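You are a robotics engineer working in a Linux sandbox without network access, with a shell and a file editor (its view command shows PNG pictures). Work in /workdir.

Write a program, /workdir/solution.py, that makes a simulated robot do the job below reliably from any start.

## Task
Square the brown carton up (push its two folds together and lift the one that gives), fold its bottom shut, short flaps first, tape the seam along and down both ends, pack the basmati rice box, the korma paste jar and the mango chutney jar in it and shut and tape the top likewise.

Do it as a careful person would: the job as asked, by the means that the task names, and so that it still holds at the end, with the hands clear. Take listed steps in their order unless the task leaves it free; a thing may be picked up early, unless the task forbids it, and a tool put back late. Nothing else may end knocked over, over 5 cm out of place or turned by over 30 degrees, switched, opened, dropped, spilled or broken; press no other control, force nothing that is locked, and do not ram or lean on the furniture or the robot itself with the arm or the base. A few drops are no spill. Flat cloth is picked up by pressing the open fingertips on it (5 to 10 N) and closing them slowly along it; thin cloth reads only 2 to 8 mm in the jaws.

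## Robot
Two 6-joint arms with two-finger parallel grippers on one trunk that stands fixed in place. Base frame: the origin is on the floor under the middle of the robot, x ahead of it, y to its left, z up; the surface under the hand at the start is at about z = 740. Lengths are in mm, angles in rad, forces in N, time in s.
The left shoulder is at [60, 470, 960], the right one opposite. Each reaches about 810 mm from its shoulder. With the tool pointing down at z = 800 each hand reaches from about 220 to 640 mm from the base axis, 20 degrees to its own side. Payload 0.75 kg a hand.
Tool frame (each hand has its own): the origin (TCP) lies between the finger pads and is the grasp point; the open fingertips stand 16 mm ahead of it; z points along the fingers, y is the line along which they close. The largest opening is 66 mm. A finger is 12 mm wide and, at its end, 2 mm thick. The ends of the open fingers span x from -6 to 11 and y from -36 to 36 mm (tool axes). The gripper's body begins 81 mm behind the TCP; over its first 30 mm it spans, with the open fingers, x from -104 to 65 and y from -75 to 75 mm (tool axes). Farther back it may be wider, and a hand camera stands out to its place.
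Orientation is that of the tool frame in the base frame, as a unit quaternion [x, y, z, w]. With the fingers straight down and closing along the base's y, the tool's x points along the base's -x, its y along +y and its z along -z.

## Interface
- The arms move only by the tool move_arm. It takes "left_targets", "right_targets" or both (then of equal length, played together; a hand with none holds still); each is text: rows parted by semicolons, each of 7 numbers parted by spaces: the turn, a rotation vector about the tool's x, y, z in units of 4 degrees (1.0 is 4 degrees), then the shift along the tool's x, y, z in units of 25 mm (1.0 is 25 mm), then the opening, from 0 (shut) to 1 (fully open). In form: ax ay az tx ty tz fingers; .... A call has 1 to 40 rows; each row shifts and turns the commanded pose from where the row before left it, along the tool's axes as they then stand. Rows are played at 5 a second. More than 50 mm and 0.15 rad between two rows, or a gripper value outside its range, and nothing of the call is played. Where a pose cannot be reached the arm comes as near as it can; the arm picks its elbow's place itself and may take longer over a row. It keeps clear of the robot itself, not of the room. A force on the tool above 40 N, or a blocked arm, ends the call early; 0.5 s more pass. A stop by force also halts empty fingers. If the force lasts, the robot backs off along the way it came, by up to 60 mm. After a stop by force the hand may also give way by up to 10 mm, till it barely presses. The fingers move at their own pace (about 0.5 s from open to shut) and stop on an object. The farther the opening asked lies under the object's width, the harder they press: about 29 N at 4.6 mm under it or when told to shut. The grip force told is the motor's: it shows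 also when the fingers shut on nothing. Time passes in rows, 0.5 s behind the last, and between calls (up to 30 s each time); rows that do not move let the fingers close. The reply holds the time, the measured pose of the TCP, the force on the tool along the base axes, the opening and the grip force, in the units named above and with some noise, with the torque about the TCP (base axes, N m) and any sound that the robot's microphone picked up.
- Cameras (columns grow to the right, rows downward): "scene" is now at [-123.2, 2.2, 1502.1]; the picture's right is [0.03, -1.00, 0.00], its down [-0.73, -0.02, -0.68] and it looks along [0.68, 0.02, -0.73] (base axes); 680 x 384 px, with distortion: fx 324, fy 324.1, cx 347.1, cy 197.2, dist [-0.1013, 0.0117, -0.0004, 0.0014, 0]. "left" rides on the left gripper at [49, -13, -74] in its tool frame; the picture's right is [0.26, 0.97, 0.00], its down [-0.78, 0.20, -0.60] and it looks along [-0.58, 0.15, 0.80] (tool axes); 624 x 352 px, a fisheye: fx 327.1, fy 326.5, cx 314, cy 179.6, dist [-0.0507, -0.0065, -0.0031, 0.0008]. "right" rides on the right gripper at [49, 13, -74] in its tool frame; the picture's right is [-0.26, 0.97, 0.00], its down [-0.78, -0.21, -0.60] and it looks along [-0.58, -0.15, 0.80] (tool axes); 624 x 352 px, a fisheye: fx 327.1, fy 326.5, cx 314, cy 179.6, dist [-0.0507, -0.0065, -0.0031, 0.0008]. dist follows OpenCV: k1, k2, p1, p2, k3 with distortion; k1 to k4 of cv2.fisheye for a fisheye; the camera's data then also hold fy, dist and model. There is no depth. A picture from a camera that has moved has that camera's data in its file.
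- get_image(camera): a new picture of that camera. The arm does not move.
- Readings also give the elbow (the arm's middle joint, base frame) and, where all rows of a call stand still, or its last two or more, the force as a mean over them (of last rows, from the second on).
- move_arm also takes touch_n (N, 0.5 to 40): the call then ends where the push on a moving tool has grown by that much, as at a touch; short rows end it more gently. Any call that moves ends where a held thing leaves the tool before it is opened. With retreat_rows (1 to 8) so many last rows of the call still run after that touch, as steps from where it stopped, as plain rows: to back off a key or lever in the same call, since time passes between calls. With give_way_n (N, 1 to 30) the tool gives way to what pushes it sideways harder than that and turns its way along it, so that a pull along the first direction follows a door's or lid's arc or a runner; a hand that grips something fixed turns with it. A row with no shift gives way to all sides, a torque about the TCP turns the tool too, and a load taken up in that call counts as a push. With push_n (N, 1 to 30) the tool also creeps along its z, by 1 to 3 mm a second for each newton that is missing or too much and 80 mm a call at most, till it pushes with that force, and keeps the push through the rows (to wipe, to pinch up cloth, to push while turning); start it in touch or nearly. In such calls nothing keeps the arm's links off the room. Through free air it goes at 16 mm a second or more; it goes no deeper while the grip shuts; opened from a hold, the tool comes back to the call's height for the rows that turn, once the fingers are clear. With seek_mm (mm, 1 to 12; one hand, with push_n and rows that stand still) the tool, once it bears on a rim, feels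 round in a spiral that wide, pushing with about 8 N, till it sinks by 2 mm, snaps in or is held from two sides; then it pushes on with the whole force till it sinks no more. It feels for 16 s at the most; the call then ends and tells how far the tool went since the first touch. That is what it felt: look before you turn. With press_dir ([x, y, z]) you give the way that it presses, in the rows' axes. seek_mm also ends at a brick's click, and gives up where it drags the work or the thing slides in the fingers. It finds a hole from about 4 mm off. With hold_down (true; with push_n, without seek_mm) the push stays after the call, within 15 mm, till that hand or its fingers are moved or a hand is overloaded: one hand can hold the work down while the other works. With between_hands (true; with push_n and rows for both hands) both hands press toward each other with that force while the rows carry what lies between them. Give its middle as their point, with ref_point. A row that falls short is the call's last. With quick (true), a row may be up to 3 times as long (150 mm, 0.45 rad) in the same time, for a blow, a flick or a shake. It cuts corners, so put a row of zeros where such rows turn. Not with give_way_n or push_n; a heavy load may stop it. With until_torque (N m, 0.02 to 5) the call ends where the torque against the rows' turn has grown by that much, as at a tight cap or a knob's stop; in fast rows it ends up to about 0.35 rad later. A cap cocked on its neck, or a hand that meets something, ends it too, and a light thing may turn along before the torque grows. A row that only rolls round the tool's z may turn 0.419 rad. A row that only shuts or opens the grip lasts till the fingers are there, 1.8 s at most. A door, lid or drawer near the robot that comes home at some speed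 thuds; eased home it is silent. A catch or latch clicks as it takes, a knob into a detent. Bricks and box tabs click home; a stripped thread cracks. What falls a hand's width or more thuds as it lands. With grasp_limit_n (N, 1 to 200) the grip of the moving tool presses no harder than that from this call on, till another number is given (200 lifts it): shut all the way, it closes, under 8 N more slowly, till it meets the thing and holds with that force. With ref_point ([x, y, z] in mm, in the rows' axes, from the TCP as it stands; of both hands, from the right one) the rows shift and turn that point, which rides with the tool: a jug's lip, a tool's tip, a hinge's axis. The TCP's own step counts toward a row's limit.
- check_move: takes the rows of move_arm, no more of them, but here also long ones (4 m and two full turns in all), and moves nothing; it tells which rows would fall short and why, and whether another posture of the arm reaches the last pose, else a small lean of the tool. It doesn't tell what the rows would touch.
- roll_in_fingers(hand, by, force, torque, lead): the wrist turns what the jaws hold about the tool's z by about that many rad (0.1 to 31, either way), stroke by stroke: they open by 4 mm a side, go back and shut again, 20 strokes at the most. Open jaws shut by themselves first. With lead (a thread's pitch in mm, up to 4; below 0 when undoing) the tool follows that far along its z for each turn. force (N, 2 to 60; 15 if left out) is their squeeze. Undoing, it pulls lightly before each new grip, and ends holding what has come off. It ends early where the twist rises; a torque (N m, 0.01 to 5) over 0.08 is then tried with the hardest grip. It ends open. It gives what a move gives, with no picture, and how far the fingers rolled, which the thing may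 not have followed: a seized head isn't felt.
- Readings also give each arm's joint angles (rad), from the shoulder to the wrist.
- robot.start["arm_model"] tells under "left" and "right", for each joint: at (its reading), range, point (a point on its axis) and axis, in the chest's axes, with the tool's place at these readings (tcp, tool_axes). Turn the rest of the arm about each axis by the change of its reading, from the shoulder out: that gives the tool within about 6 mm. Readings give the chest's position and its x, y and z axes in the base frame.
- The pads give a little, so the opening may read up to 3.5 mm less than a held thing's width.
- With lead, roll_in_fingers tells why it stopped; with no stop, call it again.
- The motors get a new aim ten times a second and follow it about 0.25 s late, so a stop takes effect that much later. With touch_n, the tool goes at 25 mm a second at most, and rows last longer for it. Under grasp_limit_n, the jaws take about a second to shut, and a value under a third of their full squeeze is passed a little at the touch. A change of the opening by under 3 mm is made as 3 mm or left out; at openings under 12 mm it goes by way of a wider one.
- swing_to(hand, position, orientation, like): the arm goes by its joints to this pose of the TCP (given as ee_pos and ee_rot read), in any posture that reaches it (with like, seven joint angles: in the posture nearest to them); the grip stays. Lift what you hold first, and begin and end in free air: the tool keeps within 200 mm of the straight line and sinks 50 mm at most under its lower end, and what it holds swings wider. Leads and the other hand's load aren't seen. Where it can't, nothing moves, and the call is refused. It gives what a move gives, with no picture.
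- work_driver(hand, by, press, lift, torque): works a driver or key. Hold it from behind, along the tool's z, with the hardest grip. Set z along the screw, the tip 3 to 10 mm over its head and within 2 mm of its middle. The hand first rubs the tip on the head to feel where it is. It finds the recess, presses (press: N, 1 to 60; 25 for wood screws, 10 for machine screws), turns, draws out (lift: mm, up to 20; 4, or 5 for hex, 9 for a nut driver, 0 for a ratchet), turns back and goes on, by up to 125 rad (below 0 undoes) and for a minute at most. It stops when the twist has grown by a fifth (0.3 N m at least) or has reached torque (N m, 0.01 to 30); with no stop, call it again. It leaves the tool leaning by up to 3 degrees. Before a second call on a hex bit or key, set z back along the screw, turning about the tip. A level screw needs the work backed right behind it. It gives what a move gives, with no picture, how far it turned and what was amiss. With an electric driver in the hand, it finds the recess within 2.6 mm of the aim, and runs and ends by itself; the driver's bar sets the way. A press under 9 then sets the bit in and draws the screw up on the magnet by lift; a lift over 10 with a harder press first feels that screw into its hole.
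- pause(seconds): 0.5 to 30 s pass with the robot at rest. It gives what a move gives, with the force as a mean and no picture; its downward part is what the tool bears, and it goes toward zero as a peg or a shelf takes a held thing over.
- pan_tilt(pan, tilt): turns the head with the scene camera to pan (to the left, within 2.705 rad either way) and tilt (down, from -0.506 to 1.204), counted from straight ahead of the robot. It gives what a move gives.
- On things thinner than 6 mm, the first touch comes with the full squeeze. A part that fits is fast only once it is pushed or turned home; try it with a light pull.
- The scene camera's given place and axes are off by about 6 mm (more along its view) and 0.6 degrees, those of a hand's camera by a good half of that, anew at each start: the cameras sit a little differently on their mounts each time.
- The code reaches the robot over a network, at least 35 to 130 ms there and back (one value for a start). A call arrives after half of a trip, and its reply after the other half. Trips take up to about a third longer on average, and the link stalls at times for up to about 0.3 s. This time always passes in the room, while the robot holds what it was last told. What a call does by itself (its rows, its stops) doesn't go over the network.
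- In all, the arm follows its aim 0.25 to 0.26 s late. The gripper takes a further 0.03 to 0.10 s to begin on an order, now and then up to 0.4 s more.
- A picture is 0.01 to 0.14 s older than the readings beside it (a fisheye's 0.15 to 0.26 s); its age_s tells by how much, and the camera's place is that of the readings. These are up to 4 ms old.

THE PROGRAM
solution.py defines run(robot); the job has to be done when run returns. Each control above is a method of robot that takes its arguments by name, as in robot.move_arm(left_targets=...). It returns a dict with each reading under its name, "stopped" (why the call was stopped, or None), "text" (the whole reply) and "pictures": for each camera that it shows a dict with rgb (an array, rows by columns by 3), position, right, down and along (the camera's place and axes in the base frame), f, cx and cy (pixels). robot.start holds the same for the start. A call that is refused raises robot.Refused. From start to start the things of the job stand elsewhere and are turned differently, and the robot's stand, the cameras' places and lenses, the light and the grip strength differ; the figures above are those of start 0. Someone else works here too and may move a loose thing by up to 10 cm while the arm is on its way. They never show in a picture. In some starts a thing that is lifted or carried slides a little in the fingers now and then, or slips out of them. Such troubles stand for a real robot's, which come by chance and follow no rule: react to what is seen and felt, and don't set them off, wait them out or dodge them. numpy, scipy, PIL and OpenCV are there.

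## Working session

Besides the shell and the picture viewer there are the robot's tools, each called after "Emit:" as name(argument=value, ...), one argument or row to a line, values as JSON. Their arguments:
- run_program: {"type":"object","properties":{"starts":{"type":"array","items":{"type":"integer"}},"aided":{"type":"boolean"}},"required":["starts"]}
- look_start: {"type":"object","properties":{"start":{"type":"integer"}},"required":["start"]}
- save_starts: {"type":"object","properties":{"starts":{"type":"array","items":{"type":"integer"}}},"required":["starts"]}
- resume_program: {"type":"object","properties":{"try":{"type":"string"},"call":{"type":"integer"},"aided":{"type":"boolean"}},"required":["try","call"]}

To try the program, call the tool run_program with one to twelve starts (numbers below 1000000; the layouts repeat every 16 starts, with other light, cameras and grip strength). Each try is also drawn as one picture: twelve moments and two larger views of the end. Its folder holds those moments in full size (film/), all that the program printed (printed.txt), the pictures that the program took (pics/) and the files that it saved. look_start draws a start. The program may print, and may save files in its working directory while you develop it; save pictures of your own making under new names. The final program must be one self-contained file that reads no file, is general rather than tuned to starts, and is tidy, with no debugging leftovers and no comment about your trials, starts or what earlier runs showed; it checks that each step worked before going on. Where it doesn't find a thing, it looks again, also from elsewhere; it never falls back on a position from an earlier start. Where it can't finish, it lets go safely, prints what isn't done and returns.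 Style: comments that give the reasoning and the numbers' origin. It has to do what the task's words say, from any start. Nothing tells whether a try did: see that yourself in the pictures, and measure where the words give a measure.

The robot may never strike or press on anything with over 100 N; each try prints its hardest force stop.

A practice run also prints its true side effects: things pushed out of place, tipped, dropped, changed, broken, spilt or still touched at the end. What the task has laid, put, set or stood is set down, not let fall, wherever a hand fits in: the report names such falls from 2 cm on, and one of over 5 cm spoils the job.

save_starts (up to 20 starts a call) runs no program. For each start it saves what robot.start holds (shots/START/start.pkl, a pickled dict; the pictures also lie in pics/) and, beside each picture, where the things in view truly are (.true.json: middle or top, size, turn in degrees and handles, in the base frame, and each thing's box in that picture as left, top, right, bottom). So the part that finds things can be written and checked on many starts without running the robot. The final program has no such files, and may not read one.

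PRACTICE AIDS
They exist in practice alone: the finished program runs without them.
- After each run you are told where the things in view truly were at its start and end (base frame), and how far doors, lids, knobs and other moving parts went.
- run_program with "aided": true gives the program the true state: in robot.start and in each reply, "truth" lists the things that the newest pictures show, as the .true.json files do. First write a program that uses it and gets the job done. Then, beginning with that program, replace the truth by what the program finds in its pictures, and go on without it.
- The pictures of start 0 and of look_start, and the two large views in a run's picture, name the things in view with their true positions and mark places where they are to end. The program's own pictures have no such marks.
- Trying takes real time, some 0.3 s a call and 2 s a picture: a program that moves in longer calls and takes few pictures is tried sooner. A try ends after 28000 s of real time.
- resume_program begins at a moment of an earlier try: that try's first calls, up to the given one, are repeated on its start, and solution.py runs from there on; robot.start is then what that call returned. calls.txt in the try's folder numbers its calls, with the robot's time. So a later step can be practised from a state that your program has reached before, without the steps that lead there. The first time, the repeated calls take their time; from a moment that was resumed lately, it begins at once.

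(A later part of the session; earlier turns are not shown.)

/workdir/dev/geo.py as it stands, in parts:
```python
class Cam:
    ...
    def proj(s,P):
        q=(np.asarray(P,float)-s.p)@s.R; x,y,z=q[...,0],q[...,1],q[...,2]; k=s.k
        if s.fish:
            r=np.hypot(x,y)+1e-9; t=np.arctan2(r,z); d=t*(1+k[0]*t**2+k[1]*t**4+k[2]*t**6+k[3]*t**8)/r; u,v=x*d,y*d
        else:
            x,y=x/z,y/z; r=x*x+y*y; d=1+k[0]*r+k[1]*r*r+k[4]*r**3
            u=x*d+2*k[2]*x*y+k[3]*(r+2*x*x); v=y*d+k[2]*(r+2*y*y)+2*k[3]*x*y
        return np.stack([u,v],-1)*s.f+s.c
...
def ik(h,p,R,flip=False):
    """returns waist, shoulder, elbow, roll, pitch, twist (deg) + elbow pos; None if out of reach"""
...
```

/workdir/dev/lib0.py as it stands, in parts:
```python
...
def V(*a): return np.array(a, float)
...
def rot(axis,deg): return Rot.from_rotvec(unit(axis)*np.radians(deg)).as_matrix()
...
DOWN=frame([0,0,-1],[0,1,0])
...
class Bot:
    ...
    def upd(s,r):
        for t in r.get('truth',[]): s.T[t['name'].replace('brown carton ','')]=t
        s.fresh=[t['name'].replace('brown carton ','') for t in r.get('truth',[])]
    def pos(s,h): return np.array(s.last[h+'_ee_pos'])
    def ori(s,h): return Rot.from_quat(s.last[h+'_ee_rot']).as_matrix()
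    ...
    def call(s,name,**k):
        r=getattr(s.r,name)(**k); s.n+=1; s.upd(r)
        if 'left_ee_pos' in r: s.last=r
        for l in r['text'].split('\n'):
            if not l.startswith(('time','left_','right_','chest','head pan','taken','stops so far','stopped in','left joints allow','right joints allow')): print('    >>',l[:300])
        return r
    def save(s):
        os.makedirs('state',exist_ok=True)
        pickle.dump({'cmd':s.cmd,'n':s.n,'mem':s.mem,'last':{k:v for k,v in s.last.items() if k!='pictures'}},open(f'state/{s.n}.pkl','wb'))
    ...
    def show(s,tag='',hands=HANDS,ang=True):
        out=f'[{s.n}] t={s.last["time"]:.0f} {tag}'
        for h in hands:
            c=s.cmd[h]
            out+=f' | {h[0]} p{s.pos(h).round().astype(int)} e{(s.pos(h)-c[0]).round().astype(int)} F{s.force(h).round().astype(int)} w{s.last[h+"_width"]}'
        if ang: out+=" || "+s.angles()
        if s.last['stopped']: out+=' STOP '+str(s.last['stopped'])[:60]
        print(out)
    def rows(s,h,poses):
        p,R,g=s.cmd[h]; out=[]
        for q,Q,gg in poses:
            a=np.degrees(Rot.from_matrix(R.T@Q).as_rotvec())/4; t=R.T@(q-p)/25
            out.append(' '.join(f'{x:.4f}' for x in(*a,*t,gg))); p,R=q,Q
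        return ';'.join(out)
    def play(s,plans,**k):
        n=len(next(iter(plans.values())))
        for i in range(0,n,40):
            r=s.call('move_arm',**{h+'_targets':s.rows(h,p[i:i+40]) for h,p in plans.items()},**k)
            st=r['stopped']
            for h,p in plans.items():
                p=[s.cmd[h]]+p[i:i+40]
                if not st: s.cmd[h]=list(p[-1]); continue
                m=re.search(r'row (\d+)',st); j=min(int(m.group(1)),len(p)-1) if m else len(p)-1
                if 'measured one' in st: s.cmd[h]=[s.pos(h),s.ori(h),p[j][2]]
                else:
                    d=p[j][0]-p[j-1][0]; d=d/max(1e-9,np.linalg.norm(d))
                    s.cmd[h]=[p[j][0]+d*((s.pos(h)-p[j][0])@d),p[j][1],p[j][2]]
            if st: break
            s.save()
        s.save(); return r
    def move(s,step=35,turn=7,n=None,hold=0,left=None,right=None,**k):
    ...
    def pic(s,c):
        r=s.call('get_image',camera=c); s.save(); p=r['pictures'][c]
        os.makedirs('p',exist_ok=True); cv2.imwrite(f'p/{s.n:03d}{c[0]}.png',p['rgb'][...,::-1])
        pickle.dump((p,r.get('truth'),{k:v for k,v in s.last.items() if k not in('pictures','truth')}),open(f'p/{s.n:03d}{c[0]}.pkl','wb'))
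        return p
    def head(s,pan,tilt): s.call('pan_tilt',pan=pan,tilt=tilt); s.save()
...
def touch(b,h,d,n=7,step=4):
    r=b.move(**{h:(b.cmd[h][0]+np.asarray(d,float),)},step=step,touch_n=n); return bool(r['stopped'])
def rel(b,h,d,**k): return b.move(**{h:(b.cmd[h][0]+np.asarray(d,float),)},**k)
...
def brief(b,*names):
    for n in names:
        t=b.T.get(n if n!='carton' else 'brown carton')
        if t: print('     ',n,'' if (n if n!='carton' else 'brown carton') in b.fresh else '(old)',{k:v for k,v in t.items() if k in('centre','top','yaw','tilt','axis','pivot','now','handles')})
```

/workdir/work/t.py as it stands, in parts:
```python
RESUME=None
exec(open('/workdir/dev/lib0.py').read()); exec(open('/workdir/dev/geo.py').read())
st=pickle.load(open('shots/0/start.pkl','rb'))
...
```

View /workdir/work/m.png

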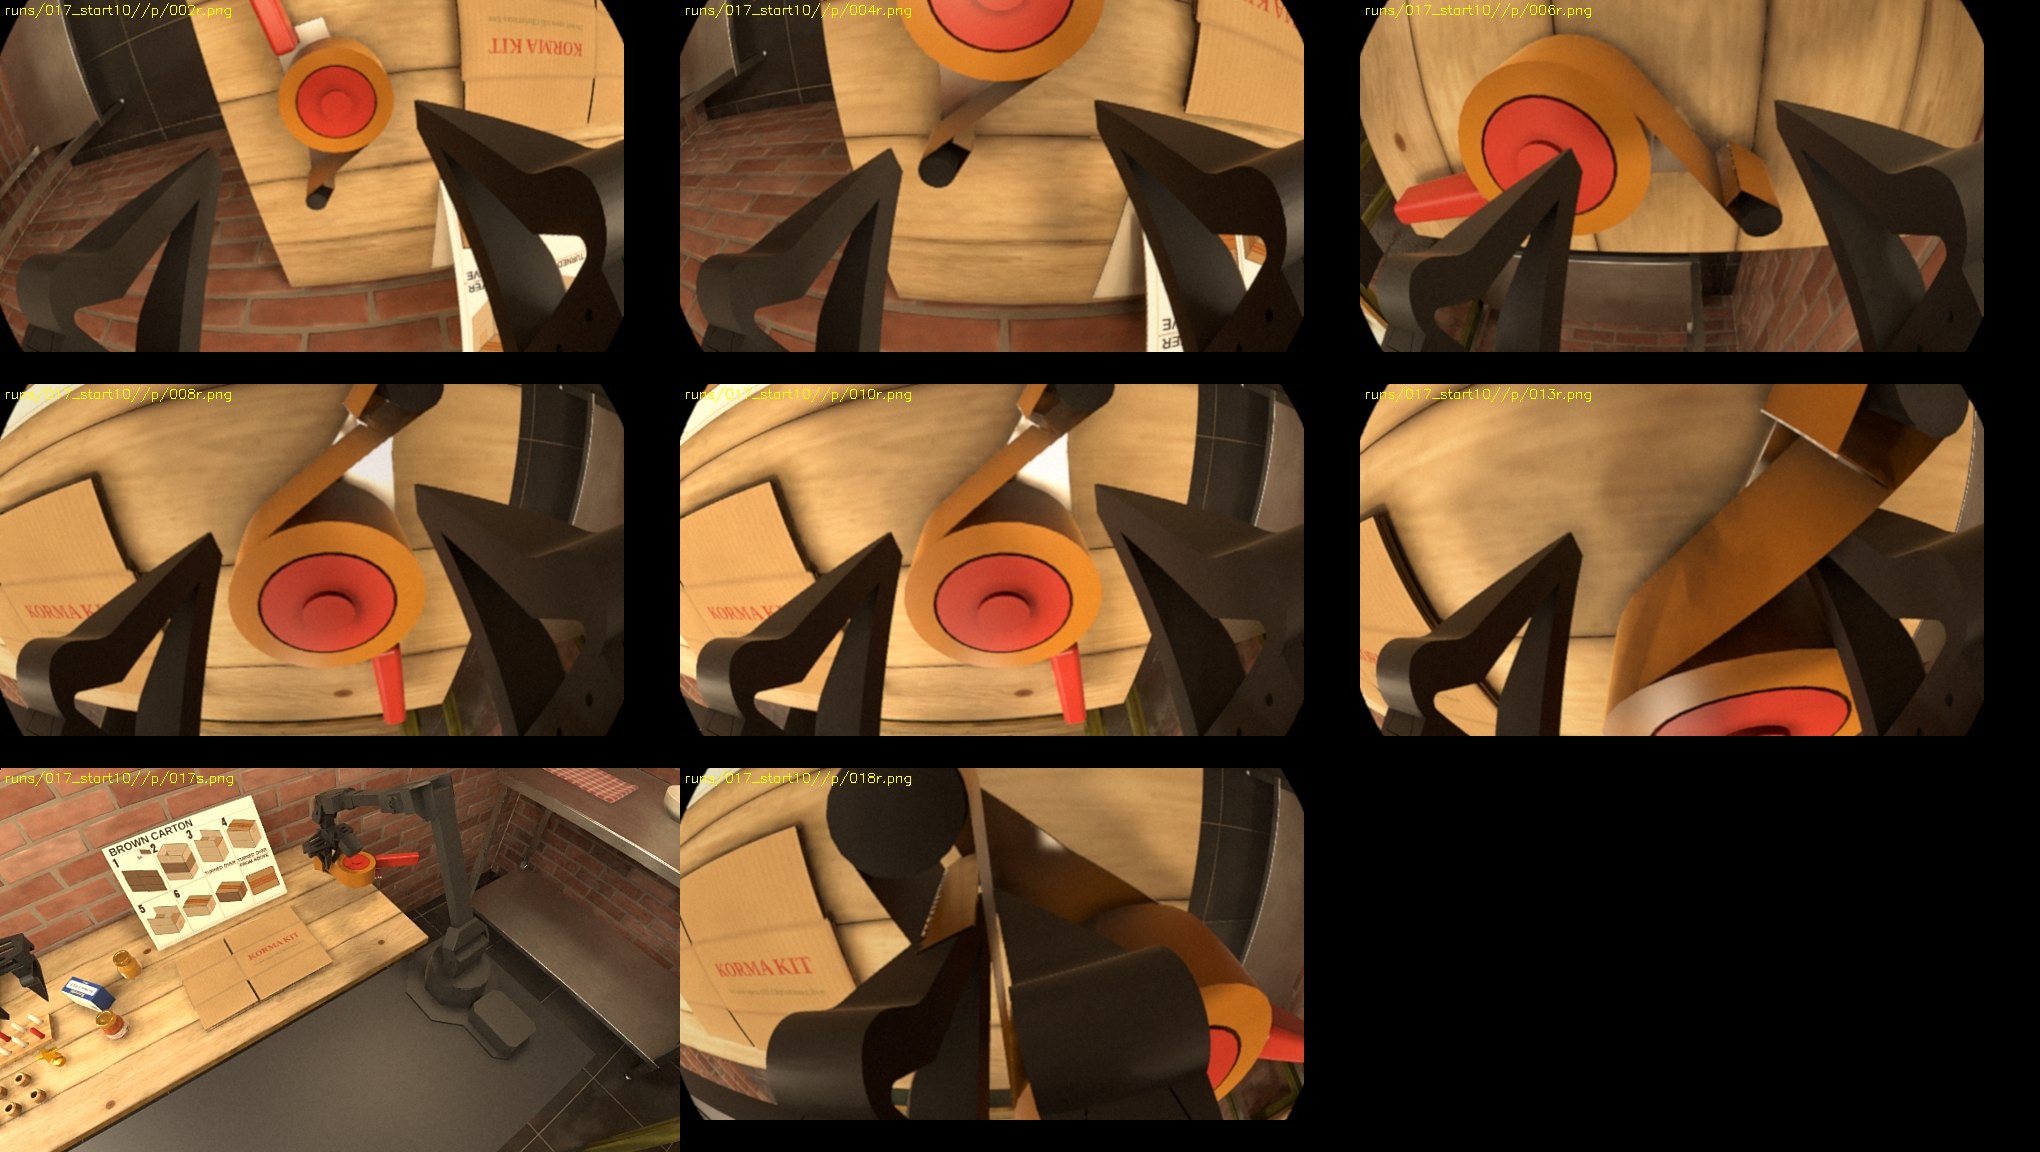

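```bash
cd /workdir; python3 - <<'E'
import cv2,numpy as np
d='runs/017_start10/p/'
def crop(n,x0,y0,w,h,s):
    im=cv2.imread(d+n)[y0:y0+h,x0:x0+w].astype(np.float32)/255
    im=(im**0.6*255).astype(np.uint8)
    return cv2.resize(im,None,fx=s,fy=s,interpolation=cv2.INTER_CUBIC)
a=np.hstack([crop('004r.png',200,50,200,150,4),crop('006r.png',250,95,200,150,4)])
b=np.hstack([crop('013r.png',357,0,267,200,3)[:,:800],crop('018r.png',120,0,267,200,3)[:,:800]])
cv2.imwrite('work/m.png',np.vstack([a,b]))
E
```

```text
(no output)
```

View /workdir/work/m.png

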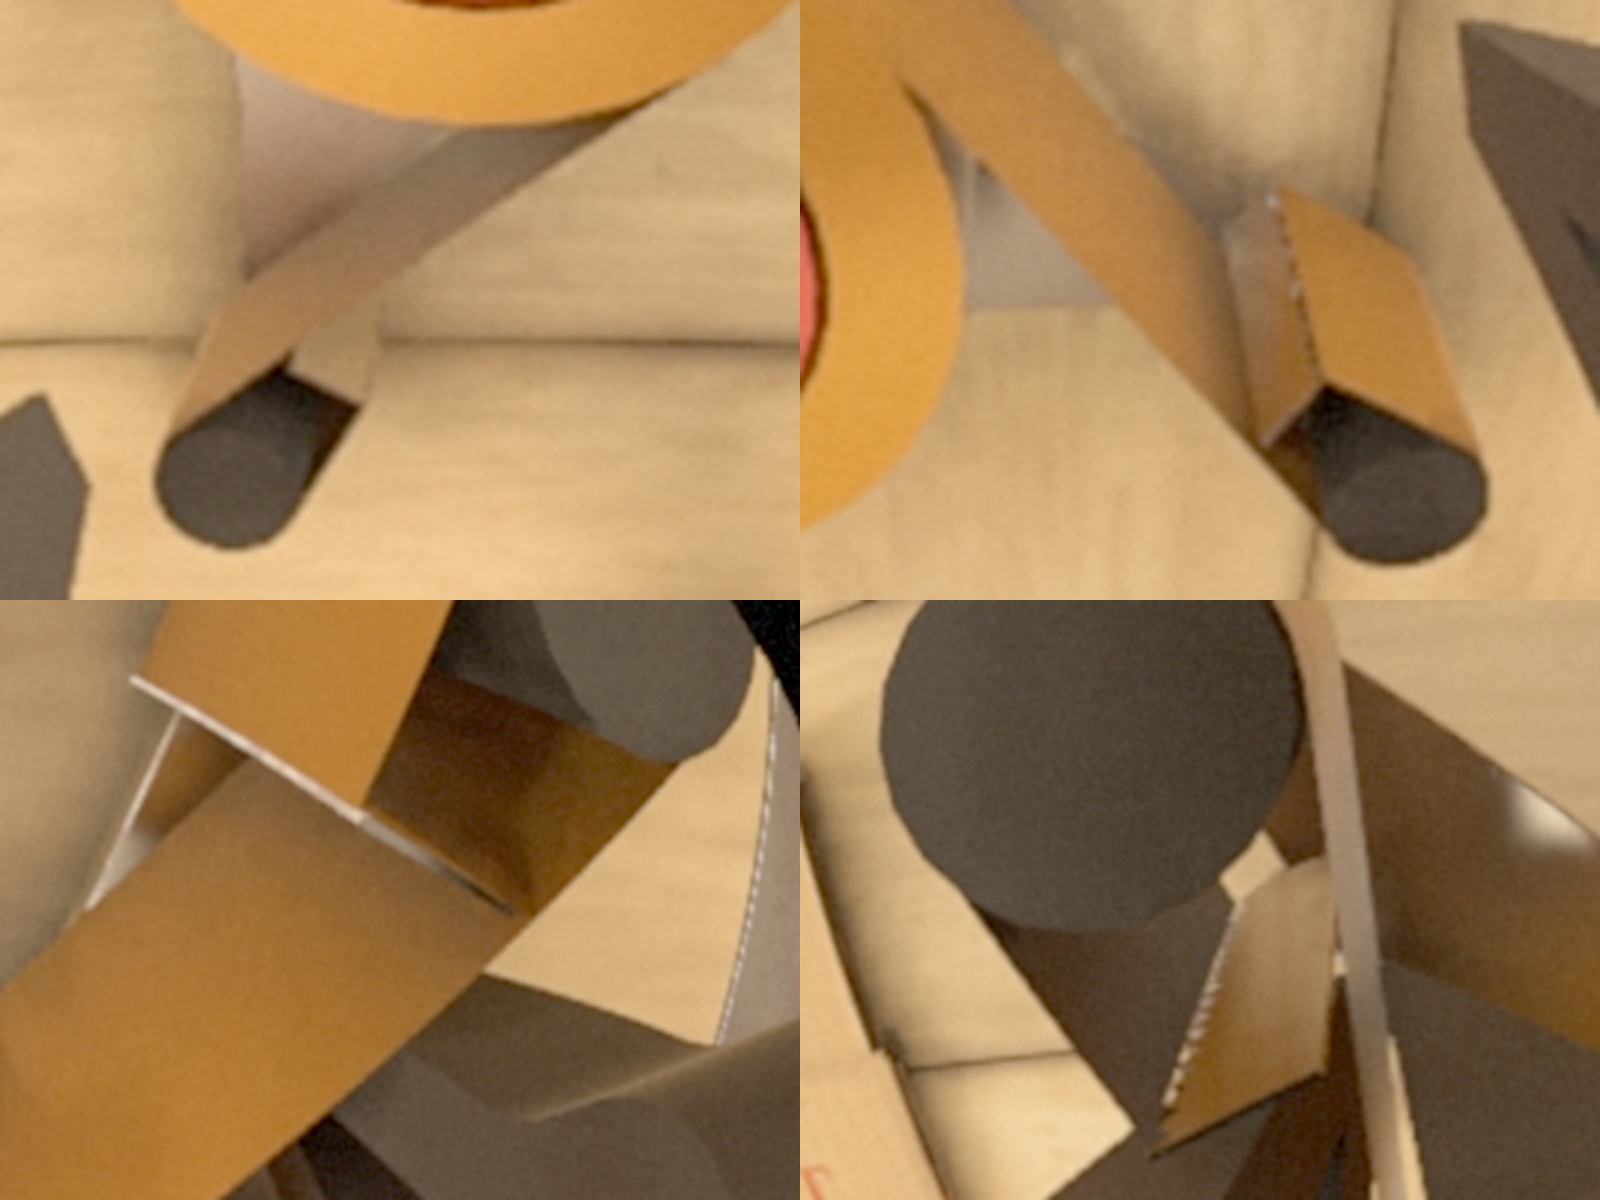

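```bash
cd /workdir; cat > work/u.py <<'E'
import sys,pickle,glob
RESUME=None
exec(open('/workdir/dev/lib0.py').read()); exec(open('/workdir/dev/geo.py').read())
def load(f):
    p,t,r=pickle.load(open(f,'rb')); return Cam(p),{x['name'].replace('brown carton ',''):x for x in (t or [])},r
def ortho(c,o,ex,ey,xr,yr,s):
    xs=np.arange(xr[0],xr[1],1/s); ys=np.arange(yr[1],yr[0],-1/s)
    P=o+xs[None,:,None]*ex+ys[:,None,None]*ey; uv=c.proj(P).astype(np.float32)
    im=cv2.remap(c.rgb[...,::-1],uv[...,0],uv[...,1],cv2.INTER_CUBIC).copy()
    return im
def grid(im,xr,yr,s,d=20):
    for x in range(int(np.ceil(xr[0]/d))*d,int(xr[1]),d):
        u=int((x-xr[0])*s); cv2.line(im,(u,0),(u,im.shape[0]),(255,255,0),1) if 0 else None; cv2.putText(im,str(x),(u-10,12),0,.4,(255,255,0),1)
        for y in range(int(np.ceil(yr[0]/d))*d,int(yr[1]),d):
            v=int((yr[1]-y)*s); cv2.circle(im,(u,v),1,(255,255,0),-1); cv2.putText(im,str(y),(2,v+4),0,.4,(255,255,0),1)
    return im
E
python3 - <<'E'
exec(open('/workdir/work/u.py').read())
Rz=rot(Z,10); o=V(454,-471,0); out=[]
for n,z in (('002r',796),('004r',796),('006r',796),('008r',796)):
    c,t,r=load(f'runs/017_start10/p/{n}.pkl')
    out.append(grid(ortho(c,o+z*Z,Rz@X,Rz@Y,(-170,180),(-80,90),2.6),(-170,180),(-80,90),2.6))
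cv2.imwrite('work/m.png',np.vstack([np.hstack(out[:2]),np.hstack(out[2:])]))
E
```

```text
(no output)
```

View /workdir/work/m.png

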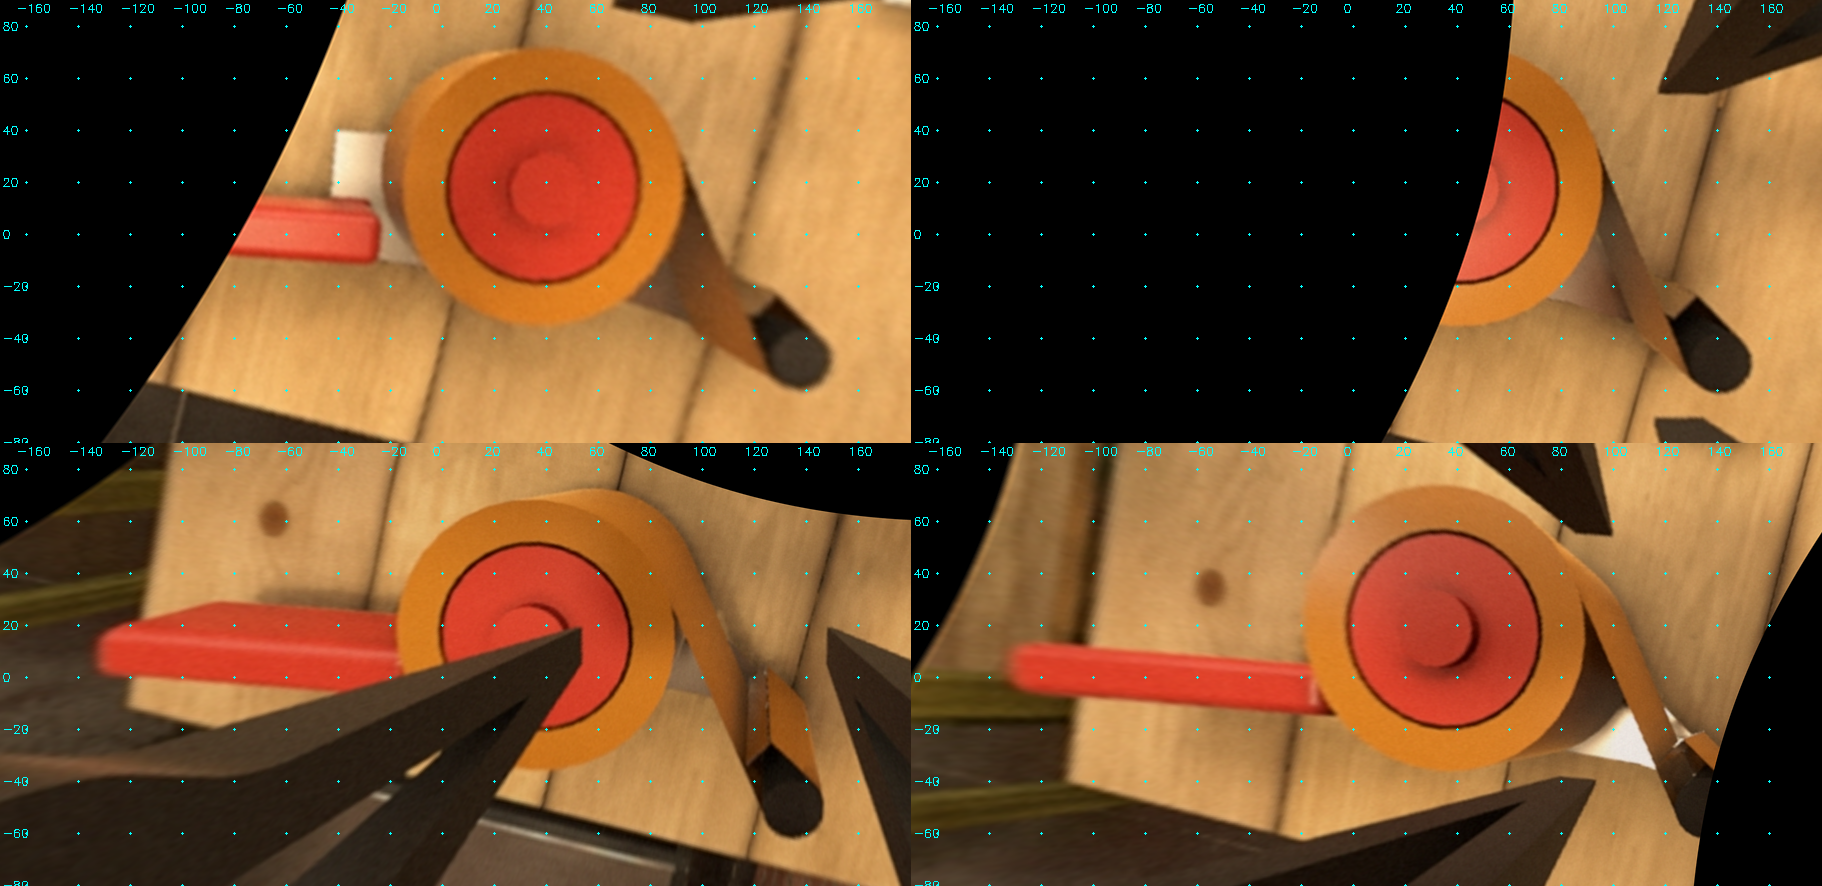

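```bash
cd /workdir; python3 - <<'E'
s=open('dev/lib0.py').read()
s=s.replace("""        n=len(next(iter(plans.values())))
        for i in range(0,n,40):
            r=s.call('move_arm',**{h+'_targets':s.rows(h,p[i:i+40]) for h,p in plans.items()},**k)
            st=r['stopped']
""","""        n=len(next(iter(plans.values())))
        for h,p in plans.items():
            bad=limits(h,[s.cmd[h]]+p,s.last[h+'_joint angles'][5]<0)
            if bad: raise RuntimeError(f'{h} path: {bad}')
        for i in range(0,n,40):
            r=s.call('move_arm',**{h+'_targets':s.rows(h,p[i:i+40]) for h,p in plans.items()},**k)
            st=r['stopped']
            if 'out of reach' in r['text'] or 'clear of' in r['text']:
                for h in plans: s.cmd[h]=[s.pos(h),s.ori(h),s.cmd[h][2]]
                s.save(); raise RuntimeError('fell short')
""")
open('dev/lib0.py','w').write(s)
open('dev/geo.py','a').write('''
LO=V(-170,-102,4,-172,-103,-172); HI=V(170,68,176,172,124,172)
def limits(h,poses,flip=False):
    prev=None
    for i,(p,R,*_) in enumerate(poses):
        q=ik(h,p,R,flip)
        if q is None: return f'row {i} too far {p}'
        q=q[0]
        if prev is not None: q=prev+(q-prev+180)%360-180
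        if i and ((q<LO)|(q>HI)).any(): return f'row {i} joints {q}'
        if prev is not None and np.abs(q-prev).max()>45: return f'row {i} jump {prev} {q}'
        prev=q
''')
E
python3 - <<'E'
exec(open('/workdir/work/u.py').read())
# gun frame -> tool: tool x=-gx, y=gy, z=-gz ; roller at tool (-185,-45,0)
def gunR(phi,s=Y):
    # phi: angle of the downward normal in the gun frame; s: direction of travel
    n=-Z; gx=np.cos(np.radians(phi))*n+np.sin(np.radians(phi))*s; gy=np.sin(np.radians(phi))*n-np.cos(np.radians(phi))*s
    return np.column_stack([-gx,gy,np.cross(-gx,gy)])
for x in (400,450,500):
  for y,z,phi in ((-260,790,10),(-260,853,0),(-150,853,-30),(-30,853,-70),(-30,790,-70),(-30,790,-30),(-260,760,0),(-100,760,0)):
    R=gunR(phi); p=V(x,y,z)-R@V(-185,-45,0); q=ik('right',p,R); print(x,y,z,phi,p,R[:,2],q and q[0])
E
```

```text
400 -260 790 10 [ 400.  -336.4  964.4] [ 1. -0.  0.] [  43.6    7.7  154.  -134.9   76.9   -2.8]
400 -260 853 0 [ 400. -305. 1038.] [ 1. -0.  0.] [  49.6   -7.4  146.7 -122.8   65.   -33.3]
400 -150 853 -30 [ 400.   -96.5 1035.7] [ 1.  0. -0.] [  69.4   20.6  107.1 -103.    73.9  -80.4]
400 -30 853 -70 [400.  128.5 958.6] [ 1.  0. -0.] None
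400 -30 790 -70 [400.  128.5 895.6] [ 1.  0. -0.] None
400 -30 790 -30 [400.   23.5 972.7] [ 1.  0. -0.] [ 74.1  45.5  75.5 -98.3  76.4 -88. ]
400 -260 760 0 [ 400. -305.  945.] [ 1. -0.  0.] [  49.6   15.1  149.3 -129.3   80.   -12. ]
400 -100 760 0 [ 400. -145.  945.] [ 1. -0.  0.] [  66.7   27.7  119.7 -110.    77.7  -30.4]
450 -260 790 10 [ 450.  -336.4  964.4] [ 1. -0.  0.] [  35.1   11.5  146.2 -142.8   71.9   -3.3]
450 -260 853 0 [ 450. -305. 1038.] [ 1. -0.  0.] [  40.9   -1.6  139.7 -130.7   59.7  -30.4]
450 -150 853 -30 [ 450.   -96.5 1035.7] [ 1.  0. -0.] [  63.    23.7  102.  -106.5   68.4  -81.2]
450 -30 853 -70 [450.  128.5 958.6] [ 1.  0. -0.] None
450 -30 790 -70 [450.  128.5 895.6] [ 1.  0. -0.] None
450 -30 790 -30 [450.   23.5 972.7] [ 1.  0. -0.] [  68.9   48.5   69.6 -100.3   71.5  -90.2]
450 -260 760 0 [ 450. -305.  945.] [ 1. -0.  0.] [  40.9   17.9  142.1 -137.3   75.   -13.4]
450 -100 760 0 [ 450. -145.  945.] [ 1. -0.  0.] [  59.6   30.1  114.4 -115.5   72.9  -31.6]
500 -260 790 10 [ 500.  -336.4  964.4] [ 1. -0.  0.] [  29.1   15.9  137.3 -148.1   66.8   -3.8]
500 -260 853 0 [ 500. -305. 1038.] [ 1. -0.  0.] [  34.5    4.5  131.6 -136.4   55.2  -28.6]
500 -150 853 -30 [ 500.   -96.5 1035.7] [ 1.  0. -0.] [  57.2   27.6   95.2 -109.2   62.9  -82.5]
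500 -30 853 -70 [500.  128.5 958.6] [ 1.  0. -0.] None
500 -30 790 -70 [500.  128.5 895.6] [ 1.  0. -0.] None
500 -30 790 -30 [500.   23.5 972.7] [ 1.  0. -0.] [  64.    52.6   61.3 -101.2   66.4  -93.7]
500 -260 760 0 [ 500. -305.  945.] [ 1. -0.  0.] [  34.5   21.4  133.7 -142.9   69.7  -14.7]
500 -100 760 0 [ 500. -145.  945.] [ 1. -0.  0.] [  53.5   33.3  107.6 -119.8   68.   -33.2]
```

```bash
cd /workdir; cat >> dev/geo.py <<'E'
def gunR(phi,s=Y,n=-Z):
    gx=np.cos(np.radians(phi))*n+np.sin(np.radians(phi))*s; gy=np.sin(np.radians(phi))*n-np.cos(np.radians(phi))*s
    return np.column_stack([-gx,gy,np.cross(-gx,gy)])
E
cat > dev/e.py <<'E'
def run(robot):
    b=Bot(robot); T=b.T; 
    b.move(right=([420,-450,1000],DOWN,1),hold=1); b.pic('right')
    g=T['red tape gun']; Rz=rot(Z,g['yaw']); H=np.array(g['handles'][0]); G=H+Rz@V(45,3,-3)
    b.move(right=(G+100*Z,Rz@DOWN,1)); b.move(right=(G,),step=15,hold=1); b.show(); b.pic('right')
    b.move(right=(None,None,0),hold=4); b.show(); brief(b,'red tape gun')
    rel(b,'right',[0,0,150],step=20,hold=2); b.show(); b.pic('right'); brief(b,'red tape gun')
    RO=V(-185,-45,0); R=gunR(0)
    b.move(right=(V(450,-290,830)-R@RO,R),left=([500,-60,900],rot(Z,90)@rot(Y,0)@DOWN,0),turn=5,hold=2); b.show(); b.pic('right'); b.head(-0.3,0.95); b.pic('scene'); brief(b,'red tape gun')
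    touch(b,'left',[0,0,-150],10,step=8); rel(b,'left',[0,0,-4]); b.show('left down')
    rel(b,'right',[0,0,-40],step=10); touch(b,'right',[0,0,-60],8); b.show('roller down'); b.pic('scene'); b.pic('right'); brief(b,'red tape gun')
    rel(b,'right',[0,0,-3]); 
    for i in range(3):
        rel(b,'right',[0,35,0],step=10,hold=1); b.show(); b.pic('scene'); brief(b,'red tape gun','inside')
    b.pic('right')
    print(b.fresh)
E
./mk dev/e.py
```

```text
(no output)
```

Emit:
run_program(
  starts=[10],
  aided=true,
)

```text
start 10: the program ran to its end; ended at 12 s after 8 calls; force stops 0; side effects: kit gun is still touched; picture: runs/018_start10/film.png
truly, at the start (base frame, mm): brown carton middle [445.0, -55.0, 742.0], turned -90.0 degrees; basmati rice box middle [572.0, 280.0, 773.0], turned 40.0 degrees; brown carton inside top [400.0, -55.0, 818.0], turned -90.0 degrees; korma paste jar middle [610.0, 165.0, 773.0], turned 123.0 degrees; mango chutney jar middle [447.0, 241.0, 773.0], turned -113.0 degrees; brown carton left bottom flap middle [360.0, -20.0, 748.0], turned to 0.0 degrees (shut 90.0, open 0.0); brown carton front bottom flap middle [356.0, -55.0, 742.0], turned to 0.0 degrees (shut 90.0, open 0.0); lid middle [447.0, 241.0, 802.0], turned -113.0 degrees; brown carton left wall middle [445.0, -20.0, 748.0], turned to 2.0 degrees (shut 90.0, open 0.0); brown carton back bottom flap middle [356.0, -205.0, 751.0], turned to 0.0 degrees (shut 90.0, open 0.0); brown carton back wall middle [445.0, -205.0, 751.0], turned to 178.0 degrees (shut 90.0, open 0.0); brown carton left top flap middle [530.0, -20.0, 748.0], turned to 0.0 degrees (shut 90.0, open 0.0); brown carton front top flap middle [534.0, -55.0, 742.0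], turned to 0.0 degrees (shut 90.0, open 0.0); gold star middle [445.0, 395.0, 777.0], turned -90.0 degrees; brown carton back top flap middle [534.0, -205.0, 751.0], turned to 0.0 degrees (shut 90.0, open 0.0); wooden bead middle [380.0, 456.0, 752.0], turned 90.0 degrees
truly, at the end (base frame, mm): brown carton middle [445.0, -55.0, 742.0], turned -90.0 degrees; basmati rice box middle [572.0, 280.0, 773.0], turned 40.0 degrees; brown carton inside top [400.0, -55.0, 818.0], turned -90.0 degrees; korma paste jar middle [610.0, 165.0, 773.0], turned 123.0 degrees; mango chutney jar middle [447.0, 241.0, 773.0], turned -113.0 degrees; red tape gun middle [441.0, -463.0, 894.0], turned 14.0 degrees; lid middle [447.0, 241.0, 802.0], turned -113.0 degrees; brown carton right bottom flap middle [360.0, -240.0, 744.0], turned to -0.0 degrees (shut 90.0, open 0.0); brown carton right wall middle [445.0, -240.0, 744.0], turned to 2.0 degrees (shut 90.0, open 0.0); brown carton back wall middle [445.0, -205.0, 751.0], turned to 178.0 degrees (shut 90.0, open 0.0); brown carton back bottom flap middle [356.0, -205.0, 751.0], turned to 0.0 degrees (shut 90.0, open 0.0); gold star middle [445.0, 395.0, 777.0], turned -90.0 degrees; brown carton back top flap middle [534.0, -205.0, 751.0], turned to 0.0 degrees (shut 90.0, open 0.0); wooden bead middle [380.0, 456.0, 752.0], turned 90.0 degrees; lid middle [610.0, 165.0, 802.0], turned 123.0 degrees; red candle middle [532.0, 423.0, 773.0], turned 90.0 degrees
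truly, parts that move: brown carton left bottom flap turns from 90 (shut) to 0 (open) degrees: 0 at the start, 0 to 0 on the way, 0 at the end; brown carton front bottom flap turns from 90 (shut) to 0 (open) degrees: 0 at the start, 0 to 0 on the way, 0 at the end; brown carton left wall turns from 90 (shut) to 0 (open) degrees: 2 at the start, 2 to 2 on the way, 2 at the end; brown carton back bottom flap turns from 90 (shut) to 0 (open) degrees: 0 at the start, 0 to 0 on the way, 0 at the end; brown carton back wall turns from 90 (shut) to 0 (open) degrees: 178 at the start, 178 to 178 on the way, 178 at the end; brown carton left top flap turns from 90 (shut) to 0 (open) degrees: 0 at the start, 0 to 0 on the way, 0 at the end; brown carton front top flap turns from 90 (shut) to 0 (open) degrees: 0 at the start, 0 to 0 on the way, 0 at the end; brown carton back top flap turns from 90 (shut) to 0 (open) degrees: 0 at the start, 0 to 0 on the way, 0 at the end
```

```bash
cd /workdir; ./last 3 1
```

```text
runs/018_start10/
[4] t=7  | l p[ 331  255 1065] e[0 0 0] F[1 0 0] w65.9 | r p[ 411 -492  769] e[2 2 3] F[-2  0  4] w65.9 || rw=2
[6] t=9  | l p[ 331  255 1065] e[0 0 0] F[0 0 0] w65.9 | r p[ 411 -492  769] e[2 1 3] F[ 1 -1  4] w22.3 || rw=2
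      red tape gun  {'centre': [453.0, -465.0, 769.0], 'yaw': 11.0, 'tilt': 0, 'handles': [[364.0, -500.0, 769.0]]}
[7] t=12  | l p[ 331  255 1065] e[0 0 0] F[ 0 -1  0] w65.9 | r p[ 401 -490  903] e[ -8   3 -13] F[  1   0 -11] w21.6 || rw=2
      red tape gun  {'centre': [441.0, -463.0, 894.0], 'yaw': 14.0, 'tilt': 9, 'handles': [[356.0, -503.0, 910.0]]}
Traceback (most recent call last):
  File "solution.py", line 165, in run
    try: _run(robot)
         ~~~~^^^^^^^
  File "solution.py", line 153, in run
    b.move(right=(V(450,-290,830)-R@RO,R),left=([500,-60,900],rot(Z,90)@rot(Y,0)@DOWN,0),turn=5,hold=2); b.show(); b.pic('right'); b.head(-0.3,0.95); b.pic('scene'); brief(b,'red tape gun')
    ~~~~~~^^^^^^^^^^^^^^^^^^^^^^^^^^^^^^^^^^^^^^^^^^^^^^^^^^^^^^^^^^^^^^^^^^^^^^^^^^^^^^^^^^^^^^^^^^^^^
  File "solution.py", line 81, in move
    return s.play(plans,**k)
           ~~~~~~^^^^^^^^^^^
  File "solution.py", line 54, in play
    if bad: raise RuntimeError(f'{h} path: {bad}')
            ^^^^^^^^^^^^^^^^^^^^^^^^^^^^^^^^^^^^^^
RuntimeError: left path: row 23 too far [442.2  47.9 956.6]
```

View /workdir/work/m.png

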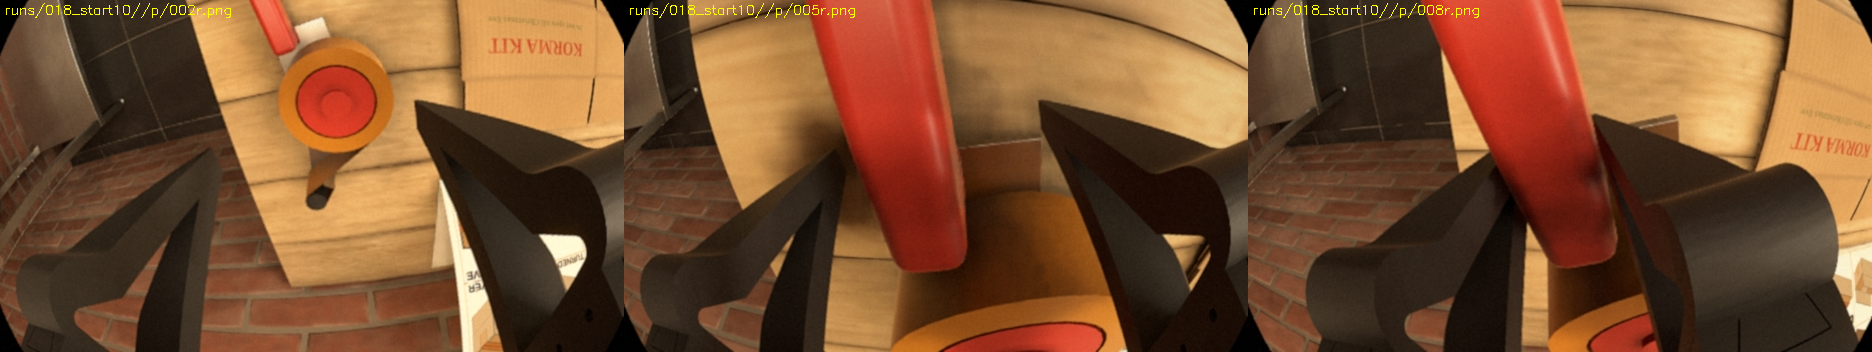

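```bash
cd /workdir; cat > dev/e.py <<'E'
def run(robot):
    b=Bot(robot); T=b.T; 
    RO=V(-185,-45,0); R=gunR(0)
    b.move(right=(V(450,-290,830)-R@RO,R),left=([430,-10,850],rot(X,-35)@DOWN,0),turn=5,hold=2); b.show(); b.pic('right'); b.head(-0.3,0.95); b.pic('scene'); brief(b,'red tape gun')
    rel(b,'left',[0,0,-60],step=15); touch(b,'left',[0,0,-60],8); rel(b,'left',[0,0,-4]); b.show('left down')
    rel(b,'right',[0,0,-30],step=10); touch(b,'right',[0,0,-60],8); b.show('roller down'); b.pic('scene'); b.pic('right'); brief(b,'red tape gun')
    rel(b,'right',[0,0,-3]); 
    for i in range(3):
        rel(b,'right',[0,35,0],step=10,hold=1); b.show(); b.pic('scene'); brief(b,'red tape gun','inside')
    b.pic('right')
    print(b.fresh)
E
./mk dev/e.py 018 8
```

```text
(no output)
```

Emit:
resume_program(
  try="018_start10",
  call=8,
  aided=true,
)

```text
start 10: the program ran to its end; ended at 35 s after 19 calls; force stops 0; side effects: kit carton left is still touched; kit gun is still touched; picture: runs/019_start10/film.png
truly, at the start (base frame, mm): brown carton middle [445.0, -55.0, 742.0], turned -90.0 degrees; basmati rice box middle [572.0, 280.0, 773.0], turned 40.0 degrees; brown carton inside top [400.0, -55.0, 818.0], turned -90.0 degrees; korma paste jar middle [610.0, 165.0, 773.0], turned 123.0 degrees; mango chutney jar middle [447.0, 241.0, 773.0], turned -113.0 degrees; brown carton left bottom flap middle [360.0, -20.0, 748.0], turned to 0.0 degrees (shut 90.0, open 0.0); brown carton front bottom flap middle [356.0, -55.0, 742.0], turned to 0.0 degrees (shut 90.0, open 0.0); lid middle [447.0, 241.0, 802.0], turned -113.0 degrees; brown carton left wall middle [445.0, -20.0, 748.0], turned to 2.0 degrees (shut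 90.0, open 0.0); brown carton back bottom flap middle [356.0, -205.0, 751.0], turned to 0.0 degrees (shut 90.0, open 0.0); brown carton back wall middle [445.0, -205.0, 751.0], turned to 178.0 degrees (shut 90.0, open 0.0); brown carton left top flap middle [530.0, -20.0, 748.0], turned to 0.0 degrees (shut 90.0, open 0.0); brown carton front top flap middle [534.0, -55.0, 742.0], turned to 0.0 degrees (shut 90.0, open 0.0); gold star middle [445.0, 395.0, 777.0], turned -90.0 degrees; brown carton back top flap middle [534.0, -205.0, 751.0], turned to 0.0 degrees (shut 90.0, open 0.0); wooden bead middle [380.0, 456.0, 752.0], turned 90.0 degrees
truly, at the end (base frame, mm): brown carton middle [446.0, -55.0, 744.0], turned -90.0 degrees; basmati rice box middle [572.0, 280.0, 773.0], turned 40.0 degrees; brown carton inside top [401.0, -56.0, 820.0], turned -90.0 degrees; korma paste jar middle [610.0, 165.0, 773.0], turned 123.0 degrees; mango chutney jar middle [447.0, 241.0, 773.0], turned -113.0 degrees; brown carton left wall middle [446.0, -20.0, 751.0], turned to 2.0 degrees (shut 90.0, open 0.0); brown carton left bottom flap middle [361.0, -20.0, 751.0], turned to 0.0 degrees (shut 90.0, open 0.0); red tape gun middle [453.0, -234.0, 908.0], turned -9.0 degrees; brown carton front bottom flap middle [357.0, -55.0, 744.0], turned to -0.0 degrees (shut 90.0, open 0.0); brown carton left top flap middle [531.0, -20.0, 751.0], turned to 0.0 degrees (shut 90.0, open 0.0); brown carton front top flap middle [534.0, -55.0, 744.0], turned to -0.0 degrees (shut 90.0, open 0.0); brown carton back wall middle [445.0, -205.0, 750.0], turned to 178.0 degrees (shut 90.0, open 0.0); brown carton back bottom flap middle [356.0, -205.0, 750.0], turned to 0.0 degrees (shut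 90.0, open 0.0); brown carton back top flap middle [534.0, -205.0, 750.0], turned to 0.0 degrees (shut 90.0, open 0.0); lid middle [610.0, 165.0, 802.0], turned 123.0 degrees; lid middle [447.0, 241.0, 802.0], turned -113.0 degrees
truly, parts that move: brown carton left bottom flap turns from 90 (shut) to 0 (open) degrees: 0 at the start, 0 to 0 on the way, 0 at the end; brown carton front bottom flap turns from 90 (shut) to 0 (open) degrees: 0 at the start, 0 to 0 on the way, -0 at the end; brown carton left wall turns from 90 (shut) to 0 (open) degrees: 2 at the start, 2 to 2 on the way, 2 at the end; brown carton back bottom flap turns from 90 (shut) to 0 (open) degrees: 0 at the start, 0 to 0 on the way, 0 at the end; brown carton back wall turns from 90 (shut) to 0 (open) degrees: 178 at the start, 178 to 178 on the way, 178 at the end; brown carton left top flap turns from 90 (shut) to 0 (open) degrees: 0 at the start, 0 to 0 on the way, 0 at the end; brown carton front top flap turns from 90 (shut) to 0 (open) degrees: 0 at the start, 0 to 0 on the way, -0 at the end; brown carton back top flap turns from 90 (shut) to 0 (open) degrees: 0 at the start, 0 to 0 on the way, 0 at the end
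```

```bash
cd /workdir; ./last 3 1
```

```text
runs/019_start10/
[9] t=20  | l p[431  -7 849] e[ 1  3 -1] F[-8  8  2] w0.0 | r p[ 450 -336 1007] e[ 0 -1 -8] F[  7   7 -12] w21.6 || lw=2
      red tape gun  {'centre': [455.0, -338.0, 965.0], 'yaw': -19.0, 'tilt': 97, 'handles': [[442.0, -317.0, 1057.0]]}
[15] t=25 left down | l p[430  -8 764] e[0 2 4] F[2 0 0] w0.0 | r p[ 450 -336 1005] e[  0  -2 -10] F[ 0  0 -3] w21.6 || lw=2
[17] t=29 roller down | l p[430  -8 767] e[0 2 6] F[-4  5  3] w0.0 | r p[ 451 -337  950] e[ 1 -2  0] F[ 2  2 -7] w21.6 || lw=2 STOP stopped in row 10 (right hand): the force on the tool change
      red tape gun  {'centre': [455.0, -336.0, 905.0], 'yaw': 0.0, 'tilt': 97, 'handles': [[443.0, -318.0, 997.0]]}
[21] t=32  | l p[430  -8 767] e[0 2 7] F[-4  4  2] w0.0 | r p[ 450 -305  950] e[ 0 -5  4] F[-4 -6  4] w21.6 || lw=2
      red tape gun  {'centre': [453.0, -304.0, 906.0], 'yaw': -6.0, 'tilt': 97, 'handles': [[441.0, -285.0, 998.0]]}
      inside  {'top': [401.0, -57.0, 821.0], 'yaw': -90.0}
[23] t=33  | l p[430  -8 767] e[0 2 6] F[-4  4  3] w0.0 | r p[ 449 -271  950] e[-1 -6  4] F[-5 -6  4] w21.6 || lw=2
      red tape gun  {'centre': [453.0, -271.0, 907.0], 'yaw': -6.0, 'tilt': 97, 'handles': [[440.0, -252.0, 999.0]]}
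      inside  {'top': [401.0, -56.0, 821.0], 'yaw': -90.0}
[25] t=35  | l p[430  -8 767] e[0 2 6] F[-5  4  2] w0.0 | r p[ 451 -234  951] e[ 1 -4  4] F[-4 -7  2] w21.6 || lw=2
      red tape gun  {'centre': [453.0, -234.0, 908.0], 'yaw': -9.0, 'tilt': 97, 'handles': [[441.0, -215.0, 1000.0]]}
      inside  {'top': [401.0, -56.0, 820.0], 'yaw': -90.0}
['brown carton', 'basmati rice box', 'inside', 'korma paste jar', 'mango chutney jar', 'left wall', 'left bottom flap', 'red tape gun', 'front bottom flap', 'left top flap', 'front top flap', 'back wall', 'back bottom flap', 'back top flap', 'lid', 'lid']
```

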